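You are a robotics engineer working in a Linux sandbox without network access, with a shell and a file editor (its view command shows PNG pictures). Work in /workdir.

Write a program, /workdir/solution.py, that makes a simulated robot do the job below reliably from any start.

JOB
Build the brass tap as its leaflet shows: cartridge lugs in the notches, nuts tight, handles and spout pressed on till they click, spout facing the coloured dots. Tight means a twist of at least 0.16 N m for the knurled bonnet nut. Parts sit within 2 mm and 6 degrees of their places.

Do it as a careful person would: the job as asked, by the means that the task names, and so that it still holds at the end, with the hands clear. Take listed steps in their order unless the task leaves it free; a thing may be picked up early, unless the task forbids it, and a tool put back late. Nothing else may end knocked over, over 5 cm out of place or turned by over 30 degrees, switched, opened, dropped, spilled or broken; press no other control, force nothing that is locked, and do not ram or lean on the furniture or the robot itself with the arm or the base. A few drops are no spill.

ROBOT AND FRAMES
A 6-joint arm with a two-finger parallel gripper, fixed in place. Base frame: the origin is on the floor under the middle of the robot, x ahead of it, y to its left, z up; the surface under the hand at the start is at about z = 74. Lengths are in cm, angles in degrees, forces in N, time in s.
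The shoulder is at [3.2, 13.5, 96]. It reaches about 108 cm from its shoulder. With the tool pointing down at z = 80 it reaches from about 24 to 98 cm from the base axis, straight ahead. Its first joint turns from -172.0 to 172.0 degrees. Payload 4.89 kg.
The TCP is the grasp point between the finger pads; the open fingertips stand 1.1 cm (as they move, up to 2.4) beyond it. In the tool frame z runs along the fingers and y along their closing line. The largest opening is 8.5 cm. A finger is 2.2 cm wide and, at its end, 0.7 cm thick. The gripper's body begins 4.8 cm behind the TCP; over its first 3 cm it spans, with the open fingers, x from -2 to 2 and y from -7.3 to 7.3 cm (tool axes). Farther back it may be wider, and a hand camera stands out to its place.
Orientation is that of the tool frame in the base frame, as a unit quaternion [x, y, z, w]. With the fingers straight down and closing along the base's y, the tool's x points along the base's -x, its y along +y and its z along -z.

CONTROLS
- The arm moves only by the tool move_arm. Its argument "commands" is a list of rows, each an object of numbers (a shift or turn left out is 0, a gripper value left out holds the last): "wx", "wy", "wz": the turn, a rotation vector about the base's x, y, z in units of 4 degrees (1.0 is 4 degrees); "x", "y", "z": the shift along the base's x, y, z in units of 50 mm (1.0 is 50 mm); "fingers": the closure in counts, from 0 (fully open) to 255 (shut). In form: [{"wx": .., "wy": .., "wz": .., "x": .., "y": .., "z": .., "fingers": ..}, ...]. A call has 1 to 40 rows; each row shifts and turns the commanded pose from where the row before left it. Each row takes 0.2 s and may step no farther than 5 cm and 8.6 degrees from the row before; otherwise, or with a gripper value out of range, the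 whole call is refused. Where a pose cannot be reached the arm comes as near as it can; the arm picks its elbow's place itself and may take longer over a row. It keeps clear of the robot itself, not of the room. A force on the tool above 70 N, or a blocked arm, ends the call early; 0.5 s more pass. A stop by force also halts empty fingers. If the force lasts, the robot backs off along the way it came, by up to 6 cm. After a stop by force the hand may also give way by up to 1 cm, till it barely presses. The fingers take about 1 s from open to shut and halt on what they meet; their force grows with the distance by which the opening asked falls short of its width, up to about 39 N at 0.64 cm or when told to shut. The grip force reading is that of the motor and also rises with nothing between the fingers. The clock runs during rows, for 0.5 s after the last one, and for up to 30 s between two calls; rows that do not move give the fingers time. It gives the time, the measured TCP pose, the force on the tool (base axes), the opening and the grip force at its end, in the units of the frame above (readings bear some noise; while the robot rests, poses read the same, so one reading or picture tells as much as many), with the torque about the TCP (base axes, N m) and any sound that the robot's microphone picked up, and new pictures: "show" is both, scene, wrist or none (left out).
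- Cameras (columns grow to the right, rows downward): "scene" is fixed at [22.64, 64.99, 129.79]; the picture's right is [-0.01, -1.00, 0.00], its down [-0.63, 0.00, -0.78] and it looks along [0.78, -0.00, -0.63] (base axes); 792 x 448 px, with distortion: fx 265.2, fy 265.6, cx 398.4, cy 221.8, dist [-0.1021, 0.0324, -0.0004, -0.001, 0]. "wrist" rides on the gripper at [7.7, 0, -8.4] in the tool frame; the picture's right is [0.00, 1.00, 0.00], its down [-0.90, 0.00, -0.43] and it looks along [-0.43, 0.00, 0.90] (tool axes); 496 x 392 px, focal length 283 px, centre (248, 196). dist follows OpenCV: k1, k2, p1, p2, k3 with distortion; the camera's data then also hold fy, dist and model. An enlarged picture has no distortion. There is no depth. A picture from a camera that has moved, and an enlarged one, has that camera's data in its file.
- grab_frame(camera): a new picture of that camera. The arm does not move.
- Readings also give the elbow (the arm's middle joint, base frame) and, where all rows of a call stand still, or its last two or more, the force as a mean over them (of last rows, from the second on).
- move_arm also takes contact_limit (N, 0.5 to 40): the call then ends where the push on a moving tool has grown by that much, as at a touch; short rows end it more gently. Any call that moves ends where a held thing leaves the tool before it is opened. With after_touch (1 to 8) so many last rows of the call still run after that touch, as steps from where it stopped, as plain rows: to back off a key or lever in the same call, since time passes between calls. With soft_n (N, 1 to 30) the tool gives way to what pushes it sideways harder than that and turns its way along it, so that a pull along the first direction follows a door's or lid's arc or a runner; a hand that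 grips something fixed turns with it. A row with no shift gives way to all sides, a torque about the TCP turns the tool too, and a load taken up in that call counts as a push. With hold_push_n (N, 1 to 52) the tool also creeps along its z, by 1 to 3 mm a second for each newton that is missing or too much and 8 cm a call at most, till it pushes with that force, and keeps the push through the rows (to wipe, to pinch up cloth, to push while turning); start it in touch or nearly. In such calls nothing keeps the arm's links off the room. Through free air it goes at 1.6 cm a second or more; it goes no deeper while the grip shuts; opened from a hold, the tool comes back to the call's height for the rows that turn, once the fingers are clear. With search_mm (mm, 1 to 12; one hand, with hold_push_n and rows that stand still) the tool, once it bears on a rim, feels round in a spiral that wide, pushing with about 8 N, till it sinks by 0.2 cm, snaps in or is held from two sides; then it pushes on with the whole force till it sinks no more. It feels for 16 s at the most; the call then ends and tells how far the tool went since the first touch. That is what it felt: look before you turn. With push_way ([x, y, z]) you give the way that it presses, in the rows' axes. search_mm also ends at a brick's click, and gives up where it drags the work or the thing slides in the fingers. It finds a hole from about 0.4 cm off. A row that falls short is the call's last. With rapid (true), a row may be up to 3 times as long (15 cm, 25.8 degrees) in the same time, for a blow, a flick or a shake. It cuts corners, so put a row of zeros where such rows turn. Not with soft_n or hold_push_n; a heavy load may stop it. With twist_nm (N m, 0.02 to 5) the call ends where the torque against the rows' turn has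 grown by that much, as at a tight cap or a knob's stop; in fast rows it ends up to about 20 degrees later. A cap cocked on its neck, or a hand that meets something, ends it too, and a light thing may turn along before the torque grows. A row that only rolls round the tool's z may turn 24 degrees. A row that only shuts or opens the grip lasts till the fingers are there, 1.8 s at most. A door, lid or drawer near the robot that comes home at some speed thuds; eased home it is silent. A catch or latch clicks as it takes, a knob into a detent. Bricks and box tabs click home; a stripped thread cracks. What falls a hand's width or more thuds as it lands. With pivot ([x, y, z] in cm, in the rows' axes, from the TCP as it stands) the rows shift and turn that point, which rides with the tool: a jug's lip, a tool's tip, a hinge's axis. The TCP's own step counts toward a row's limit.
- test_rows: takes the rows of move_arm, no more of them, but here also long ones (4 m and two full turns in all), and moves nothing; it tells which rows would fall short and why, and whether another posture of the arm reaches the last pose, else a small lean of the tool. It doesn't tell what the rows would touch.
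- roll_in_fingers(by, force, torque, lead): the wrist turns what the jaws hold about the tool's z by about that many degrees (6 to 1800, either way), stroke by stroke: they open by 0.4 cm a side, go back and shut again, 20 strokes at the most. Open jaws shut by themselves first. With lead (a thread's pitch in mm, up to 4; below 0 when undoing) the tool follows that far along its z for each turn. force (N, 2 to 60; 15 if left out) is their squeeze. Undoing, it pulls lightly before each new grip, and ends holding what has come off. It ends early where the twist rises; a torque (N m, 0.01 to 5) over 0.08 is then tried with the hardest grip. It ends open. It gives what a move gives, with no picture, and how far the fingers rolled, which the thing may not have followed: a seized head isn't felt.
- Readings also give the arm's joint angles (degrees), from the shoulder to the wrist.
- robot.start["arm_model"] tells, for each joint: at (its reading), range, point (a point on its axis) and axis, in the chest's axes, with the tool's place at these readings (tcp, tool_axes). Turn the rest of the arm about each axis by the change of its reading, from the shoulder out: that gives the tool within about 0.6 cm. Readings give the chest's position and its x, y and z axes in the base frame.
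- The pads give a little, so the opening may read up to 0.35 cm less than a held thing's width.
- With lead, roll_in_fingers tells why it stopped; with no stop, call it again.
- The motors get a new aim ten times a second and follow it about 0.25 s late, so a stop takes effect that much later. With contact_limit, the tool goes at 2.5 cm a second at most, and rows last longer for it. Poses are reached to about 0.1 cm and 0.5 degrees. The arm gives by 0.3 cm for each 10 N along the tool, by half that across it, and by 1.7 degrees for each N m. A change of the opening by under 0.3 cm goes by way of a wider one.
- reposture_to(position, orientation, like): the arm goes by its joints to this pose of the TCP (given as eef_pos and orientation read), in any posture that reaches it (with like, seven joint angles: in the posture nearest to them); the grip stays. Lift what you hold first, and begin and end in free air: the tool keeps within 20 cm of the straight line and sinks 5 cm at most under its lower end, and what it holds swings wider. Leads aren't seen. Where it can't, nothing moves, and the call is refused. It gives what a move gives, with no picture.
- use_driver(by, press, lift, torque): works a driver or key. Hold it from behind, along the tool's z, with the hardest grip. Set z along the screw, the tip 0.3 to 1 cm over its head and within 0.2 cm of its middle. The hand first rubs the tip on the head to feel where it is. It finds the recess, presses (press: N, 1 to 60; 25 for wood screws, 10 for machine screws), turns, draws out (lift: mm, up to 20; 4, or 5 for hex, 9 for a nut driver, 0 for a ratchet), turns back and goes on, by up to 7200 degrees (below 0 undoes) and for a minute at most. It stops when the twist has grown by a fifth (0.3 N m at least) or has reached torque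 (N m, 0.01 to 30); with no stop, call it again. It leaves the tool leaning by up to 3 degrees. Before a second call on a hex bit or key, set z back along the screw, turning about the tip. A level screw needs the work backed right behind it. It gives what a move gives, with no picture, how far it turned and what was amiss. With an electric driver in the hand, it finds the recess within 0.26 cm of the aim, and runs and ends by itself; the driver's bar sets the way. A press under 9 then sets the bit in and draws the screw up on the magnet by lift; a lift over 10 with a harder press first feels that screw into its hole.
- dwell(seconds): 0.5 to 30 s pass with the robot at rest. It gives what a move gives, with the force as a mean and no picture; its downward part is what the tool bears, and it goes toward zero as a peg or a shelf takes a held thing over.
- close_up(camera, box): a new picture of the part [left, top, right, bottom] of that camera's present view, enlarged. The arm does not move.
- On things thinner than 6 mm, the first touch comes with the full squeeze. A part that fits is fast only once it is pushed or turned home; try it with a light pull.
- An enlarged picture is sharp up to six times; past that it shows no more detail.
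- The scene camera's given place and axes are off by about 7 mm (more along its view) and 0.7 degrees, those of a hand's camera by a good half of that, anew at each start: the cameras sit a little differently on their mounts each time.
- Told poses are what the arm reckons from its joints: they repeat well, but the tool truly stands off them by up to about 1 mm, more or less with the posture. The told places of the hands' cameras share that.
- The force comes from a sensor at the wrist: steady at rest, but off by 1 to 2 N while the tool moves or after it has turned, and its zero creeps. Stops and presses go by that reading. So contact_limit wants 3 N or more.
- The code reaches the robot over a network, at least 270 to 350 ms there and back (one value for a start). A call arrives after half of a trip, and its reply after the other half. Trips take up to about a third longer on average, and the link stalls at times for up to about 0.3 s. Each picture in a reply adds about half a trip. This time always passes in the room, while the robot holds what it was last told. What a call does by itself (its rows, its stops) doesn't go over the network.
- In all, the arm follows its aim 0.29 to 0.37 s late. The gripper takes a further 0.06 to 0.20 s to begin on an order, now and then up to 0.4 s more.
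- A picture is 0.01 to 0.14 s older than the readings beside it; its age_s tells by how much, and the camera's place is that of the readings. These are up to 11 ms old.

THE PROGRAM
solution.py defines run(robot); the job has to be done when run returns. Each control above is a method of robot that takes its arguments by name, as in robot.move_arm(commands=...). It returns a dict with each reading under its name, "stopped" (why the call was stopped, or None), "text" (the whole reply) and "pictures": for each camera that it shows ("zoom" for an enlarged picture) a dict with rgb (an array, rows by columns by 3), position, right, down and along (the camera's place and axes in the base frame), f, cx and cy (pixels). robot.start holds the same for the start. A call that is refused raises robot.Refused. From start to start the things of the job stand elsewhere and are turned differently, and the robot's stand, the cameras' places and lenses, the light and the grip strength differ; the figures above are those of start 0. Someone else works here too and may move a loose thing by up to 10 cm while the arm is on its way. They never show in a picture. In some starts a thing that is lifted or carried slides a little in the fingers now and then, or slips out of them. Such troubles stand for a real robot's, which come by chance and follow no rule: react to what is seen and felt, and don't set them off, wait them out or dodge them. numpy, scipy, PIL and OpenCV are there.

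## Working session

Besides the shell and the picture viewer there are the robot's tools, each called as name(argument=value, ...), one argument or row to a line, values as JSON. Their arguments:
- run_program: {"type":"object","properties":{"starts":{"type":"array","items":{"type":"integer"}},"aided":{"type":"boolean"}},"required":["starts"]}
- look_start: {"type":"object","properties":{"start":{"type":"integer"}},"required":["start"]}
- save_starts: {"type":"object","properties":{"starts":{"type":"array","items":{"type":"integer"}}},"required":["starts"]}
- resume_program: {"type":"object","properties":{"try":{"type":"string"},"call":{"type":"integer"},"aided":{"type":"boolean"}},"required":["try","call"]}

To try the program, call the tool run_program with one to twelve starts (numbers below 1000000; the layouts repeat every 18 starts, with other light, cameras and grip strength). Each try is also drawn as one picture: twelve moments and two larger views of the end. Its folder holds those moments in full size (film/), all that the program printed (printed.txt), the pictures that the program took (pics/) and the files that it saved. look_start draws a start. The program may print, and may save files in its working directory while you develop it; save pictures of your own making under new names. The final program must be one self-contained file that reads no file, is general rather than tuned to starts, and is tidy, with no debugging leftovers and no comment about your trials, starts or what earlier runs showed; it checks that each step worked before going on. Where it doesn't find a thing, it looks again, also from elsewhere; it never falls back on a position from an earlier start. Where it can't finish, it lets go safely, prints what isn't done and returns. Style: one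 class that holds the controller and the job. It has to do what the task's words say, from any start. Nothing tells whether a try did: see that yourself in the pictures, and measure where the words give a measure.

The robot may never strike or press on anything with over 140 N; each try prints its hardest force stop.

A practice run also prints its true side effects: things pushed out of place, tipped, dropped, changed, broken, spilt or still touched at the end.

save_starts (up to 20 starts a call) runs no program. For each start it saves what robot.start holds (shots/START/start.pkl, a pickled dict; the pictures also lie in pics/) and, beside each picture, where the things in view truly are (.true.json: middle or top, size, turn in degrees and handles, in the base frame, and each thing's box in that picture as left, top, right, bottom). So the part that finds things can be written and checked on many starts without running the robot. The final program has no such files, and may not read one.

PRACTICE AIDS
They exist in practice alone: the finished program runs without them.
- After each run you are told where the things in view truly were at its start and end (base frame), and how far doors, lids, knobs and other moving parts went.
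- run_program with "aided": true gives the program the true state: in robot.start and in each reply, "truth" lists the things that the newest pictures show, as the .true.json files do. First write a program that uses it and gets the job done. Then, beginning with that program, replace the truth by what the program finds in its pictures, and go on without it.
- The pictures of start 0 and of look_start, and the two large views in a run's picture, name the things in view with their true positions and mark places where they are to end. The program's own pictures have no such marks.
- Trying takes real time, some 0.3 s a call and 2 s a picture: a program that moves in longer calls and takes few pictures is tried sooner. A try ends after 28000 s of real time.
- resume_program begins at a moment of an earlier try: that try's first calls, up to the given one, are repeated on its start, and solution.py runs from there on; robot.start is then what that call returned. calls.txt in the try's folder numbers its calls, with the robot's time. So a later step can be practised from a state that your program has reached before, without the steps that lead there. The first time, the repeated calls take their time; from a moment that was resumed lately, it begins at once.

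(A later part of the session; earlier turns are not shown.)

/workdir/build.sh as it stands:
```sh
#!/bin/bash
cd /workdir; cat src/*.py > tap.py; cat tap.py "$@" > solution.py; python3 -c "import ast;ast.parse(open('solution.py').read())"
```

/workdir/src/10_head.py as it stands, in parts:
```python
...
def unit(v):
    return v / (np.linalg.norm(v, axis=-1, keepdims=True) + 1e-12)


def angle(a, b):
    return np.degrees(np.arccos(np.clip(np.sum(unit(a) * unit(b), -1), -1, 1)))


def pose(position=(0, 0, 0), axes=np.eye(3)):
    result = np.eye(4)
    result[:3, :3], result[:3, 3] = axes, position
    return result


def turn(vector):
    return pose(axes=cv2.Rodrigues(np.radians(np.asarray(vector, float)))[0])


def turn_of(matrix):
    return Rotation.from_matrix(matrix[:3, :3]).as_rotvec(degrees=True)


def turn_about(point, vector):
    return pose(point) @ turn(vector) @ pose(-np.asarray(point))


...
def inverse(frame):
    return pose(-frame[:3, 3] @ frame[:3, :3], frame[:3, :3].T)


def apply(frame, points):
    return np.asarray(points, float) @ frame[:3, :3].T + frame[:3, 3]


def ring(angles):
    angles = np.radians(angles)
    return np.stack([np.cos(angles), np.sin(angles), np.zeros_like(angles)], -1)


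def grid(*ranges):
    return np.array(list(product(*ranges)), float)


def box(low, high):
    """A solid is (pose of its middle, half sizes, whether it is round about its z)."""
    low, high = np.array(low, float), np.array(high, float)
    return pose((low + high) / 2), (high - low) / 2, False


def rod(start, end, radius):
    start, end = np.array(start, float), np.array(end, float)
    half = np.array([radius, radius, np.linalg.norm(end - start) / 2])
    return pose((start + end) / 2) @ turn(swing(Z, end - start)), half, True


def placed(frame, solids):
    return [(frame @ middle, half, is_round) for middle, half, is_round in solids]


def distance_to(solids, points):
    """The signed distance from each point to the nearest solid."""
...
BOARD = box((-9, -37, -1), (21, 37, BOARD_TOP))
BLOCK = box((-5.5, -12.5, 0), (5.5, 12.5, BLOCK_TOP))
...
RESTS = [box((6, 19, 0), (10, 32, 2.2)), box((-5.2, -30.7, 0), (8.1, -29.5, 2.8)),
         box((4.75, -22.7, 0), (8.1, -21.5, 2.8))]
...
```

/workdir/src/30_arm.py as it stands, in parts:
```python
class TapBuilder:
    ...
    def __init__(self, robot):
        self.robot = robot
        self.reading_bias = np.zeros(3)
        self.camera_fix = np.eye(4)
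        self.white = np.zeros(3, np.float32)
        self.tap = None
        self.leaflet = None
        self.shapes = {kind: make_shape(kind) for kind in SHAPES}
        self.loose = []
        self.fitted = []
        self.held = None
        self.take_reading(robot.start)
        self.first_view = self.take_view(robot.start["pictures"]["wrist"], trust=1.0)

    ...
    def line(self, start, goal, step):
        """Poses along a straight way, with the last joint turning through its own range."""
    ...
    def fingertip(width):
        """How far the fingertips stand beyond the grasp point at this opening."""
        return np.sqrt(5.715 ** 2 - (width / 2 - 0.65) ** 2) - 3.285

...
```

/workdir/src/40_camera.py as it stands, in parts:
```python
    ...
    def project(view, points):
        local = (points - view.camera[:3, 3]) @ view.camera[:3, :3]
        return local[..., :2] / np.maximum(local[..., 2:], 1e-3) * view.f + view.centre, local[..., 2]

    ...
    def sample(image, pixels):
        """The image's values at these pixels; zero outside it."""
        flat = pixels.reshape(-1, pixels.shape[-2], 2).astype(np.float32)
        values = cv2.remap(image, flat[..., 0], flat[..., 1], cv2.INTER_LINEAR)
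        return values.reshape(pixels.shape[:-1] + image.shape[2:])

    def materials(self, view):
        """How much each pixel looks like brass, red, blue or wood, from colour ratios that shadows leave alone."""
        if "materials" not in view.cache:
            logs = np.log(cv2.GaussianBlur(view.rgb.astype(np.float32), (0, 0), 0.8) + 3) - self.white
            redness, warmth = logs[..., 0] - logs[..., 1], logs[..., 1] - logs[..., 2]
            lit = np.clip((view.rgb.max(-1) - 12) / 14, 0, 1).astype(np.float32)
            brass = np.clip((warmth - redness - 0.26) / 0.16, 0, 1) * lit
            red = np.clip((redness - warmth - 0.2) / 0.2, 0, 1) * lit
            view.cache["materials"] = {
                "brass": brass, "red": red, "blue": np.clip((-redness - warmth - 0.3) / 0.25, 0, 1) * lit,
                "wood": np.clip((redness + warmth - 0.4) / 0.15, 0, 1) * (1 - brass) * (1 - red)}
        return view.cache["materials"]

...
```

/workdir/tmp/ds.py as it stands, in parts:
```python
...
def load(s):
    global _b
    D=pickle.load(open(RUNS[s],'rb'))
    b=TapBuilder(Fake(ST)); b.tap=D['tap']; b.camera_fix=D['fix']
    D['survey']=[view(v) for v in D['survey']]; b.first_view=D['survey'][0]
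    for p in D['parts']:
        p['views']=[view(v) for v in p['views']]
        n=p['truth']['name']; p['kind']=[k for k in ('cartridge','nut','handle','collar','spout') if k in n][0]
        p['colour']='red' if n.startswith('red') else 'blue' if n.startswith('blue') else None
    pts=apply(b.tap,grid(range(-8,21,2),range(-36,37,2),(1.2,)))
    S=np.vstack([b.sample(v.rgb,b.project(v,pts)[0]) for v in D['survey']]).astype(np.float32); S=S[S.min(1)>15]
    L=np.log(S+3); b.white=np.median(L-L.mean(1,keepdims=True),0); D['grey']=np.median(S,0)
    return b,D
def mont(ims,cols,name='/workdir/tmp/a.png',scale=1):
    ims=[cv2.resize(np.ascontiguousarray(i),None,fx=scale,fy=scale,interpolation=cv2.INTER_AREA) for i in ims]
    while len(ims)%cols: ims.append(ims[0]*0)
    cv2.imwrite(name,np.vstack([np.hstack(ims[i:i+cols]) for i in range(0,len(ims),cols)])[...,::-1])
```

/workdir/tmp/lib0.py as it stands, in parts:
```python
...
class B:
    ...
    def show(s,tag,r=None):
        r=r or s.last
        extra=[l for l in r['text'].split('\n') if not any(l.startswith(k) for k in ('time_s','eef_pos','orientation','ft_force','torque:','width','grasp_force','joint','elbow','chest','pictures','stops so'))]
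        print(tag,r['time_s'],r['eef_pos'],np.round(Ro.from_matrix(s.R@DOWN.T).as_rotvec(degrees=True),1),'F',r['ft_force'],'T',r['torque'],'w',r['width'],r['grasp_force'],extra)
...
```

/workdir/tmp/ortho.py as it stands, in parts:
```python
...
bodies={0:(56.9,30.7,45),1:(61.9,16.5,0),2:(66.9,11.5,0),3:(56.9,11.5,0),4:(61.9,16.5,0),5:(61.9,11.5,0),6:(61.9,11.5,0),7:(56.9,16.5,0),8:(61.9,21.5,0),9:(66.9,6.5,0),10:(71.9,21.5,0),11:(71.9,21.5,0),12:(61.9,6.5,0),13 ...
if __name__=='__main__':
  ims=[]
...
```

View /workdir/tmp/a.png

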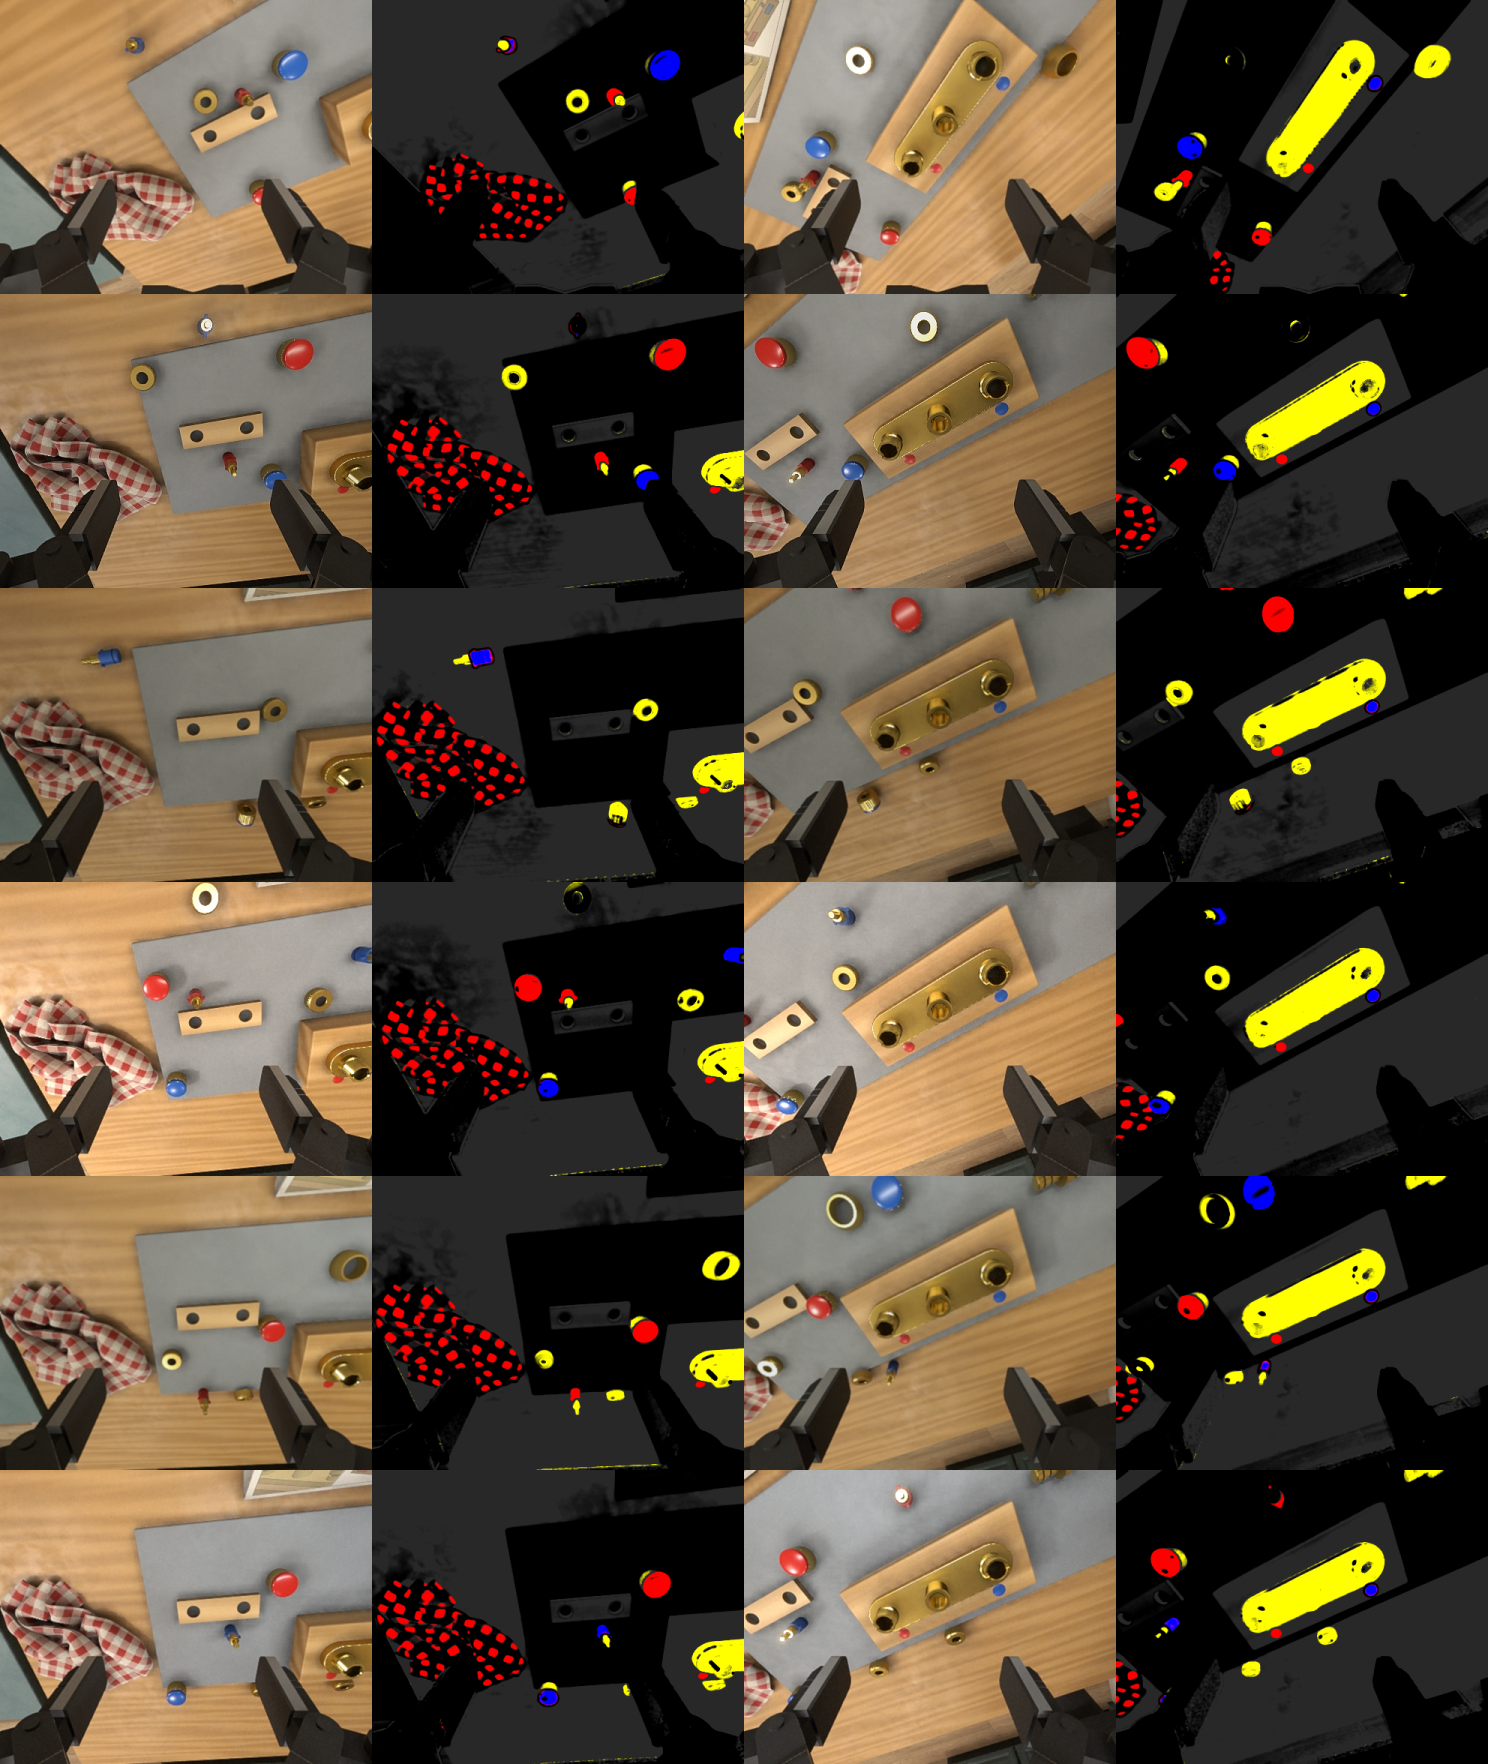

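```bash
cd /workdir && cat > src/20_shapes.py <<'E'

# The parts. An outline lists (radius, height, stuff of the surface up to the next corner).
BRASS, PAINT, DARK = range(3)
OUTLINES = {
    "cartridge": [(0, 0, PAINT), (0.88, 0, PAINT), (1, 0.12, PAINT), (1, 0.65, DARK), (1, 0.85, PAINT),
                  (1, 2.75, PAINT), (0.75, 2.75, BRASS), (0.75, 4.07, BRASS), (0.67, 4.15, BRASS),
                  (0.4, 4.15, BRASS), (0.4, 5.5, BRASS), (0.3, 5.6, BRASS), (0, 5.6, BRASS)],
    "nut": [(1.35, 0, BRASS), (1.62, 0, BRASS), (1.74, 0.12, BRASS), (1.74, 1.4, BRASS), (1.55, 1.6, BRASS),
            (0.8, 1.6, DARK), (0.8, 1.25, BRASS), (1.35, 1.25, BRASS), (1.35, 0, BRASS)],
    "handle": [(0, 0.9, DARK), (0.85, 0.9, DARK), (0.85, 0, BRASS), (1.72, 0, BRASS), (1.84, 0.12, BRASS),
               (1.84, 2.3, PAINT), (1.8, 2.85, PAINT), (1.5, 3.05, PAINT), (0, 3.1, PAINT)],
    "collar": [(1.52, 0, BRASS), (2.2, 0, BRASS), (2.2, 0.9, BRASS), (1.8, 2.1, BRASS), (1.52, 2.1, BRASS),
               (1.52, 0, BRASS)],
    "spout": [(0, 0, DARK), (0.78, 0, BRASS), (0.9, 0.15, BRASS), (0.9, 0.7, DARK), (0.9, 0.9, BRASS),
              (0.9, 1.5, DARK), (0.9, 1.7, BRASS), (0.9, 2.85, BRASS), (1.72, 2.85, BRASS), (1.72, 3.75, BRASS),
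              (0.95, 4.3, BRASS), (0.95, 15.55, None), (0, 15.55, None)],
}
OUTLET = [(0, 0, DARK), (1.07, 0, BRASS), (1.07, 1.7, BRASS), (0.95, 1.7, BRASS), (0.95, 4.15, None), (0, 4.15, None)]
BEND_RADIUS, BEND_HEIGHT, TUBE_RADIUS = 5.0, 15.55, 0.95
LUGS = [box((0.9, -0.2, 2.33), (1.3, 0.2, 2.75)), box((-1.3, -0.2, 2.33), (-0.9, 0.2, 2.75))]
CELL = 0.02


def lathe(outline, frame=np.eye(4), spacing=0.3):
    """Samples a turned piece as rows of creases, barrels and skin.

    A crease is (point, course, length), a barrel (middle, axis, length, radius, flare)
    and a bit of skin (point, normal, area, stuff).
    """
    creases, barrels, skin = [], [], []
    for (r0, h0, stuff), (r1, h1, _) in zip(outline, outline[1:]):
        if stuff is None:
            continue
        length = np.hypot(r1 - r0, h1 - h0)
        count = int(2 * np.pi * r0 / spacing)
        for out in ring(np.arange(count) * 360 / max(count, 1)):
            creases.append([*(out * r0 + h0 * Z), *np.cross(Z, out), 2 * np.pi * r0 / count])
        steps = int(np.ceil(length / spacing))
        for t in (np.arange(steps) + 0.5) / steps:
            r, h = r0 + (r1 - r0) * t, h0 + (h1 - h0) * t
            if h1 - h0 > 0.19:
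                barrels.append([0, 0, h, *Z, length / steps, r, (r1 - r0) / (h1 - h0)])
            count = max(int(2 * np.pi * r / spacing / 1.3), 4)
            for out in ring(np.arange(count) * 360 / count):
                normal = (out * (h1 - h0) - Z * (r1 - r0)) / length
                skin.append([*(out * r + h * Z), *normal, 2 * np.pi * r / count * length / steps, stuff])
    rows = [np.array(creases).reshape(-1, 7), np.array(barrels), np.array(skin)]
    for row in rows:
        row[:, :3], row[:, 3:6] = apply(frame, row[:, :3]), row[:, 3:6] @ frame[:3, :3].T
    return rows


def make_shape(kind):
    """A part's model: what the camera can see of it, and the solids that fill it."""
    outline = OUTLINES[kind]
    pieces = [lathe(outline, spacing=0.45 if kind == "spout" else 0.3)]
    solids = [rod(h0 * Z, h1 * Z, max(r0, r1)) for (r0, h0, _), (r1, h1, _) in zip(outline, outline[1:]) if h1 > h0]
    if kind == "spout":
        outlet = pose((-2 * BEND_RADIUS, 0, BEND_HEIGHT - OUTLET[-1][1]))
        pieces.append(lathe(OUTLET, outlet, 0.45))
        solids += placed(outlet, [rod(0 * Z, OUTLET[-1][1] * Z, OUTLET[1][0])])
        for bend in np.arange(5, 180, 10.0):
            frame = turn_about((-BEND_RADIUS, 0, BEND_HEIGHT), -bend * Y) @ pose(BEND_HEIGHT * Z)
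            pieces.append(lathe([(TUBE_RADIUS, -0.44, BRASS), (TUBE_RADIUS, 0.44, BRASS)], frame, 0.45))
            pieces[-1][0] = np.empty((0, 7))
            solids += placed(frame, [rod(-0.5 * Z, 0.5 * Z, TUBE_RADIUS)])
    creases, barrels, skin = (np.vstack(rows) for rows in zip(*pieces))
    lugs = np.empty((0, 7))
    if kind == "cartridge":
        solids += LUGS
        flanks = [[x, y, h, *X, 0.1] for x, y, h in product((1.08, 1.16, 1.24), (-0.2, 0.2), (2.33, 2.75))]
        tips = [[1.3, y, h, *Y, 0.1] for y, h in product((-0.1, 0, 0.1), (2.33, 2.75))]
        corners = [[1.3, y, h, *Z, 0.1] for y, h in product((-0.2, 0.2), (2.43, 2.54, 2.65))]
        lugs = np.array(flanks + tips + corners)
        lugs = np.vstack([lugs, lugs * (-1, 1, 1, 1, 1, 1, 1)])
    section = np.zeros((int(17 / CELL), int(2.5 / CELL)), np.uint8)
    cv2.fillPoly(section, [np.round(np.array([corner[:2] for corner in outline]) / CELL).astype(np.int32)], 1)
    hull = np.vstack([creases[:, :3], lugs[:, :3], skin[:, :3]])
    return Record(creases=creases, lugs=lugs, barrels=barrels, skin=skin, solids=solids,
                  section=cv2.erode(section, np.ones((4, 4), np.uint8)), hull=hull, sparse_skin=hull[::7],
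                  middle=(hull.min(0) + hull.max(0)) / 2, radius=np.linalg.norm(np.ptp(hull, axis=0)[1:]) / 2)
E
sed -i 's/for kind in SHAPES}/for kind in OUTLINES}/; /self.white = /d' src/30_arm.py
python3 - <<'E'
import re
p='/workdir/src/40_camera.py'; s=open(p).read()
a=s.index('            logs = np.log(cv2.GaussianBlur(view.rgb'); b=s.index('        return view.cache["materials"]')
s=s[:a]+'''            rgb = cv2.GaussianBlur(view.rgb.astype(np.float32), (0, 0), 0.8)
            logs = np.log(rgb + 3)
            redness, warmth = logs[..., 0] - logs[..., 1], logs[..., 1] - logs[..., 2]
            lit = ramp(rgb.max(-1), 12, 26)
            brass = ramp(warmth - redness, 0.29, 0.45) * lit
            red = ramp(redness - warmth, 0.2, 0.4) * ramp(redness, 0.4, 0.6) * lit
            view.cache["materials"] = {
                "brass": brass, "red": red, "blue": ramp(-redness - warmth, 0.15, 0.45) * lit,
                "glare": ramp(rgb[..., :2].min(-1), 225, 245),
                "wood": ramp(redness + warmth, 0.45, 0.6) * (1 - brass) * (1 - red)}
'''+s[b:]
open(p,'w').write(s)
p='/workdir/src/10_head.py'; s=open(p).read()
s=s.replace('''def pose(position''','''def ramp(values, low, high):
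    return np.clip((values - low) / (high - low), 0, 1)


def pose(position''',1)
open(p,'w').write(s)
E
cat > src/50_fit.py <<'E'

    # ------------------------------------------------------------------ fitting a part's model to pictures

    def finger_solids(self, view):
        tip, half = self.fingertip(view.width), view.width / 2
        return placed(view.tool, [box((-1.2, low, tip - 6), (1.2, low + 2, tip + 0.03)) for low in (half, -half - 2)])

    def in_sight(self, shape, frame, view, rows, screens):
        """The rows whose points neither the part nor the screens hide, turned into the base frame."""
        toward = unit(apply(inverse(frame), view.camera[:3, 3]) - rows[:, :3])
        way = rows[:, None, :3] + toward[:, None] * np.geomspace(0.1, 4, 12)[:, None]
        hidden = self.sample(shape.section, np.stack([np.hypot(way[..., 0], way[..., 1]), way[..., 2]], -1) / CELL).any(1)
        if screens is not None:
            hidden |= distance_to(shape.fins, way[:, :4]).min(1) < -0.015
            way = apply(frame, rows[:, None, :3] + toward[:, None] * np.geomspace(0.3, 9, 14)[:, None])
            hidden |= distance_to(screens + self.finger_solids(view), way).min(1) < 0
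            pixels = self.project(view, apply(frame, rows[:, :3]))[0]
            hidden |= np.any((pixels < 3) | (pixels > np.array(view.rgb.shape[1::-1]) - 4), axis=1)
        rows = rows[~hidden]
        return np.c_[apply(frame, rows[:, :3]), rows[:, 3:6] @ frame[:3, :3].T, rows[:, 6:]]

    def edges_of(self, shape, frame, view, screens=None, lugs=False):
        """Rows of (point, course, length) along the edges that the view would show."""
        middle, axis, length, radius, flare = np.split(shape.barrels, [3, 6, 7, 8], axis=1)
        eye = apply(inverse(frame), view.camera[:3, 3]) - middle
        height = np.sum(eye * axis, 1, keepdims=True)
        front = eye - height * axis
        cosine = (radius + flare * height) / np.linalg.norm(front, axis=1, keepdims=True)
        rows = [shape.creases] + [shape.lugs] * lugs
        for side in (-1, 1):
            out = cosine * unit(front) + side * np.sqrt(np.maximum(1 - cosine ** 2, 0)) * np.cross(axis, unit(front))
            rows.append(np.c_[middle + radius * out, unit(axis + flare * out), length][np.abs(cosine[:, 0]) < 0.97])
        return self.in_sight(shape, frame, view, np.vstack(rows), screens)

    def across_edges(self, view, edges):
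        """The edges' pixels, their normals in the picture, their seen lengths and the pixels to a cm."""
        pixels, depth = self.project(view, edges[:, :3])
        scale = view.f / np.maximum(depth, 1)
        course = (self.project(view, edges[:, :3] + 0.01 * edges[:, 3:6])[0] - pixels) * 100
        return pixels, unit(course[:, ::-1] * (1, -1)), edges[:, 6] * np.linalg.norm(course, axis=1) / scale, scale

    def skin_of(self, shape, frame, view, screens=None):
        """The pixels, seen areas and stuff of the bits of surface that the view would show."""
        skin = shape.skin.copy()
        skin[:, 6] *= np.sum(skin[:, 3:6] * unit(apply(inverse(frame), view.camera[:3, 3]) - skin[:, :3]), 1)
        skin = self.in_sight(shape, frame, view, skin[skin[:, 6] > 0.004], screens)
        return self.project(view, skin[:, :3])[0], skin[:, 6], skin[:, 7].astype(int)

    def likeness(self, view, colour):
        """For brass, paint and dark surfaces, how much each pixel speaks for (1) or against (-1) them."""
        found = self.materials(view)
        brass = np.maximum(found["brass"], 0.7 * found["glare"])
        paint = found[colour] if colour else 0 * brass
        return np.dstack([np.maximum(2 * brass - 1, -0.5 * found["wood"] - (1 - found["wood"])),
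                          np.maximum(2 * paint - 1, found["glare"] - 1), 0 * brass])

    @staticmethod
    def tones(rgb):
        """A picture's brightness and colour on scales where equal steps are equally telling."""
        logs = np.log(cv2.GaussianBlur(rgb.astype(np.float32), (0, 0), 0.7) + 14)
        grey = logs.mean(-1, keepdims=True)
        return 0.5 * grey + 1.5 * (logs - grey)

    def contrasts(self, view, edges, window):
        """The contrast along each edge at offsets across it, with the offsets in cm."""
        if "tones" not in view.cache:
            view.cache["tones"] = self.tones(view.rgb)
        pixels, normals, _, scale = self.across_edges(view, edges)
        step = max(0.5 / scale.mean(), window / 14)
        offsets = np.arange(-int(window / step) - 3, int(window / step) + 4) * step
        across = pixels[:, None] + (normals * scale[:, None])[:, None] * offsets[:, None]
        along = (normals[:, ::-1] * (1, -1) * scale[:, None])[:, None]
        limit = np.array(view.rgb.shape[1::-1]) - 1
        tones = sum(self.sample(view.cache["tones"], np.clip(across + shift * along, 0, limit))
                    for shift in (-0.06, 0, 0.06)) / 3
        return np.linalg.norm(tones[:, 4:] + tones[:, 3:-1] - tones[:, 1:-3] - tones[:, :-4], axis=-1) / 2, offsets[2:-2]

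    def refine(self, kind, frame, views, windows, screens=(), prior=None, lugs=False):
        """Moves the model till its edges lie on those in the pictures.

        The prior is (pose, point of the part, spreads along and about the pose's axes in cm and degrees).
        """
        shape = self.shapes[kind]
        for window in windows:
            pivot = apply(frame, shape.middle)
            rows, targets, weights = [], [], []
            for view in views:
                edges = self.edges_of(shape, frame, view, list(screens), lugs)
                if len(edges) < 5:
                    continue
                pixels, normals, lengths, scale = self.across_edges(view, edges)
                contrast, offsets = self.contrasts(view, edges, window)
                before, here, after = contrast[:, :-2], contrast[:, 1:-1], contrast[:, 2:]
                appeal = np.minimum(here, 0.3) * (here >= np.maximum(before, after)) / (1 + (offsets[1:-1] / window * 2) ** 2)
                best = np.arange(len(edges)), appeal.argmax(1)
                nudge = (after - before)[best] / np.maximum(2 * (2 * here - before - after)[best], 1e-6)
                targets.append(offsets[1:-1][best[1]] + np.clip(nudge, -0.5, 0.5) * (offsets[1] - offsets[0]))
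                weights.append(lengths * ramp(here[best], 0.03, 0.2) * (appeal[best] > 0))
                pull = np.c_[normals, -np.sum(normals * (pixels - view.centre), 1) / view.f] @ view.camera[:3, :3].T
                rows.append(np.c_[pull, np.radians(np.cross(edges[:, :3] - pivot, pull))])
            if not rows:
                break
            rows, targets, weights = np.vstack(rows), np.concatenate(targets), np.concatenate(weights)
            tie, slack = np.diag([1, 1, 1, 0.05, 0.05, 0.05]) * 0.08, np.zeros(6)
            if prior is not None:
                expected, point, spreads = prior
                anchor, axes = apply(frame, point), expected[:3, :3].T
                lever = np.radians(np.cross(np.eye(3), anchor - pivot).T)
                tie = np.block([[axes, axes @ lever], [0 * axes, axes]]) * 0.03 / np.array(spreads)[:, None]
                slack = np.r_[axes @ (apply(expected, point) - anchor), axes @ turn_of(expected @ inverse(frame))]
                slack *= 0.03 / np.array(spreads)
            change = np.zeros(6)
            for _ in range(4):
                trusted = weights / (1 + ((targets - rows @ change) / (0.35 * window)) ** 2)
                change = np.linalg.solve(rows.T @ (rows * trusted[:, None]) + tie.T @ tie,
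                                         rows.T @ (targets * trusted) + tie.T @ slack)
            frame = pose(change[:3]) @ turn_about(pivot, change[3:]) @ frame
        return frame

    def judge(self, kind, colour, frame, views, screens=()):
        """The evidence for the part at this pose, and the shares of its edges and its colours that are there."""
        shape, sums = self.shapes[kind], np.zeros(4)
        for view in views:
            edges = self.edges_of(shape, frame, view, list(screens))
            pixels, areas, stuff = self.skin_of(shape, frame, view, list(screens))
            if min(len(edges), len(pixels)) > 5:
                lengths = self.across_edges(view, edges)[2]
                found = ramp(self.contrasts(view, edges, 0.03)[0].max(1), 0.04, 0.2)
                votes = self.sample(self.likeness(view, colour), pixels)[np.arange(len(stuff)), stuff]
                sums += lengths @ found, lengths.sum(), areas @ votes, areas.sum()
        return sums[0] - 0.45 * sums[1] + 1.5 * sums[2], sums[0] / max(sums[1], 1), sums[2] / max(sums[3], 1)

    def coarse_poses(self, kind, colour, spot, views, turns, span):
        """For each turn of the part, the place near the spot that suits the pictures best; best first."""
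        shape = self.shapes[kind]
        cell = max(0.1, span / 18)
        shifts = grid(*[np.arange(-span, span + cell, 1.5 * cell)] * 3)
        shifts = shifts[np.linalg.norm(shifts, axis=1) < span]
        smalls = []
        for view in views:
            middle, depth = self.project(view, spot)
            zoom, half, reach = depth / view.f / cell, int((span + 1.3 * shape.radius) / cell * 1.5), int(1.3 * span / cell)
            warp = np.c_[zoom * np.eye(2), half - zoom * middle]
            shrunk = [cv2.warpAffine(cv2.GaussianBlur(image, (0, 0), 0.45 / zoom), warp, (2 * half, 2 * half),
                                     borderMode=cv2.BORDER_REPLICATE) for image in (view.rgb, self.likeness(view, colour))]
            slopes = np.gradient(self.tones(shrunk[0]), axis=(1, 0))
            layers = [ramp(np.linalg.norm(slopes[0] * c + slopes[1] * s, axis=-1), 0.02, 0.08) - 0.45
                      for c, s, _ in ring(np.arange(0, 180, 22.5)).astype(np.float32)]
            layers = np.array(layers + list(1.5 * np.moveaxis(shrunk[1], -1, 0)))
            small = Record(camera=view.camera, f=view.f * zoom, centre=warp @ np.r_[view.centre, 1])
            small.patches = np.lib.stride_tricks.sliding_window_view(layers, (2 * reach + 1,) * 2, axis=(1, 2))
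            small.moved, small.reach = self.project(small, spot + shifts)[0] - half + reach, reach
            smalls.append(small)
        ranked = []
        for frame in turns:
            frame = pose(spot) @ frame @ pose(-shape.middle)
            lowest = apply(frame, shape.hull)[:, 2].min() + shifts[:, 2]
            total = -20 * np.maximum(self.tap[2, 3] - 0.2 - lowest, 0)
            for small in smalls:
                pixels, normals, lengths, _ = self.across_edges(small, self.edges_of(shape, frame, small))
                layer = np.round(np.arctan2(normals[:, 1], normals[:, 0]) * 8 / np.pi).astype(int) % 8
                bits, areas, stuff = self.skin_of(shape, frame, small)
                at = np.clip(np.round(np.vstack([pixels, bits])).astype(int) - small.reach, 0, small.patches.shape[1] - 1)
                scores = np.tensordot(np.r_[lengths, areas].astype(np.float32),
                                      small.patches[np.r_[layer, 8 + stuff], at[:, 1], at[:, 0]], 1)
                total = total + self.sample(scores, small.moved)
            ranked.append((total.max(), pose(shifts[total.argmax()]) @ frame))
        return [frame for _, frame in sorted(ranked, key=lambda entry: -entry[0])]

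    def align_lugs(self, colour, frame, views, screens=()):
        """Turns a cartridge about its axis till its lugs lie on those in the pictures."""
        shape, scores = self.shapes["cartridge"], []
        turns = [frame @ turn(spin * Z) for spin in np.arange(-90, 90, 3.0)]
        for turned in turns:
            score = 0
            for view in views:
                edges = self.in_sight(shape, turned, view, shape.lugs, list(screens))
                faces = self.in_sight(shape, turned, view, shape.lug_faces, list(screens))
                if min(len(edges), len(faces)):
                    found = ramp(self.contrasts(view, edges, 0.02)[0].max(1), 0.03, 0.2)
                    painted = self.sample(self.materials(view)[colour], self.project(view, faces[:, :3])[0])
                    score += self.across_edges(view, edges)[2] @ (found - 0.3) + 0.1 * np.sum(painted - 0.9)
            scores.append(score)
        return turns[int(np.argmax(scores))]

    def recognise(self, kinds, colour, spot, views, span=2.0):
        """The kind and pose of the part near the spot, lying any way round, with what judge says of it."""
        screens = self.screens_near(spot)
        found = []
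        for kind in kinds:
            tried = []
            for frame in self.coarse_poses(kind, colour, spot, views, SPOUT_TURNS if kind == "spout" else PART_TURNS, span):
                if len(tried) < 5 and all(np.abs(frame - other)[:3, ::2][:, kind != "spout":].max() > 0.35 for other in tried):
                    tried.append(frame)
                    wide = (1.0, 0.8, 0.6, 0.4) if kind == "spout" else ()
                    frame = self.refine(kind, frame, views, wide + (0.3, 0.25, 0.2, 0.15, 0.1, 0.07), screens)
                    found.append((self.judge(kind, colour, frame, views, screens), kind, frame))
        verdict, kind, frame = max(found, key=lambda entry: entry[0][0])
        if kind == "cartridge":
            frame = self.align_lugs(colour, frame, views, screens)
        return kind, self.refine(kind, frame, views, (0.07, 0.05, 0.05), screens, lugs=True), verdict

    def screens_near(self, spot):
        """The furniture that may hide a bit of a part at this spot."""
        return [solid for solid in placed(self.tap, [BOARD, BLOCK] + RESTS) if distance_to([solid], spot) < 7]
E
python3 - <<'E'
p='/workdir/src/20_shapes.py'; s=open(p).read()
s=s.replace('''    lugs = np.empty((0, 7))
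''','''    lugs = lug_faces = np.empty((0, 7))
''').replace('''        lugs = np.vstack([lugs, lugs * (-1, 1, 1, 1, 1, 1, 1)])
''','''        lug_faces = np.array([[1.2, y, 2.75, *Z, 0] for y in (-0.1, 0.1)] + [[1.3, y, 2.54, *X, 0] for y in (-0.1, 0.1)])
        lugs, lug_faces = (np.vstack([rows, rows * (-1, 1, 1, 1, 1, 1, 1)]) for rows in (lugs, lug_faces))
''').replace("Record(creases=creases, lugs=lugs, barrels=barrels, skin=skin, solids=solids,","Record(creases=creases, lugs=lugs, lug_faces=lug_faces, barrels=barrels, skin=skin, solids=solids,\n                  fins=LUGS if len(lugs) else [],")
s=s.replace("CELL = 0.02\n",'''CELL = 0.02
PART_TURNS = [turn(heading * Z) @ turn(lean * Y) for lean in range(0, 181, 15)
              for heading in np.linspace(0, 360, max(1, round(20 * np.sin(np.radians(lean)))), endpoint=False)]
SPOUT_TURNS = [turn(heading * Z) @ turn(tip * X + roll * Y) @ turn(side * X) for heading in range(0, 360, 10)
               for side in (-90, 90) for tip, roll in ((0, 0), (-22, 0), (22, 0), (0, -28), (0, 28))]
''')
open(p,'w').write(s)
E
./build.sh && cat > tmp/t2.py <<'E'
from ds import *
import time
def draw(b,kind,F,v):
    im=v.rgb.copy(); e=b.edges_of(b.shapes[kind],F,v,b.screens_near(F[:3,3]),True); px,n,L,sc=b.across_edges(v,e)
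    for p,nn,l,s in zip(px,n,L,sc):
        t=nn[::-1]*(1,-1)*l*s*.3; cv2.line(im,tuple(np.round((p-t)*16).astype(int)),tuple(np.round((p+t)*16).astype(int)),(0,255,0),1,cv2.LINE_AA,4)
    return im
if __name__=='__main__':
  ims=[]; out={}
  for s in map(int,sys.argv[1:]):
    b,D=load(s)
    for i,p in enumerate(D['parts']):
        t=time.time(); kinds=['spout'] if p['kind']=='spout' else ['cartridge','handle'] if p['colour'] else ['nut','collar']
        k,F,v=b.recognise(kinds,p['colour'],p['guess'],p['views'][:2],5 if p['kind']=='spout' else 2)
        c=apply(F,b.shapes[k].middle); tr=p['truth']; out[s,i]=(k,F,v)
        print(s,i,k,'OK' if k==p['kind'] else 'WRONG',(c-tr['centre']).round(2),'tilt %.1f/%s'%(angle(F[:3,2],Z),tr['tilt']),'yaw %.1f'%((np.degrees(np.arctan2(F[1,0],F[0,0]))-tr['yaw']+90)%180-90) if k=='cartridge' else '',np.round(v,2),'%.1fs'%(time.time()-t))
        ims+=[draw(b,k,F,w) for w in p['views']]
  mont(ims[:24],6,scale=.65); pickle.dump(out,open('fits_%s.pkl'%sys.argv[1],'wb'))
E
cd tmp && python3 t2.py 31
```

```text
31 0 spout OK [ 0.05  0.3  -0.1 ] tilt 89.6/90  [205.23   0.91   0.56] 1.4s
31 1 collar OK [-0.09  0.09  0.07] tilt 1.9/0  [36.39  0.65  0.62] 0.9s
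31 2 cartridge OK [-0.    0.06 -0.06] tilt 89.0/90 yaw 0.9 [48.01  0.95  0.83] 0.9s
31 3 nut OK [-0.05  0.07 -0.02] tilt 3.6/0  [40.6   0.73  0.86] 0.9s
31 4 handle OK [-0.12  0.09  0.06] tilt 1.0/0  [43.23  0.75  0.7 ] 0.8s
31 5 handle OK [-0.12  0.11  0.05] tilt 0.6/0  [51.58  0.76  0.92] 0.8s
31 6 nut OK [-0.11  0.16 -0.04] tilt 5.9/0  [31.02  0.68  0.61] 0.8s
31 7 cartridge OK [-0.13  0.11 -0.05] tilt 0.1/0 yaw 0.2 [42.53  0.93  0.72] 0.9s
```

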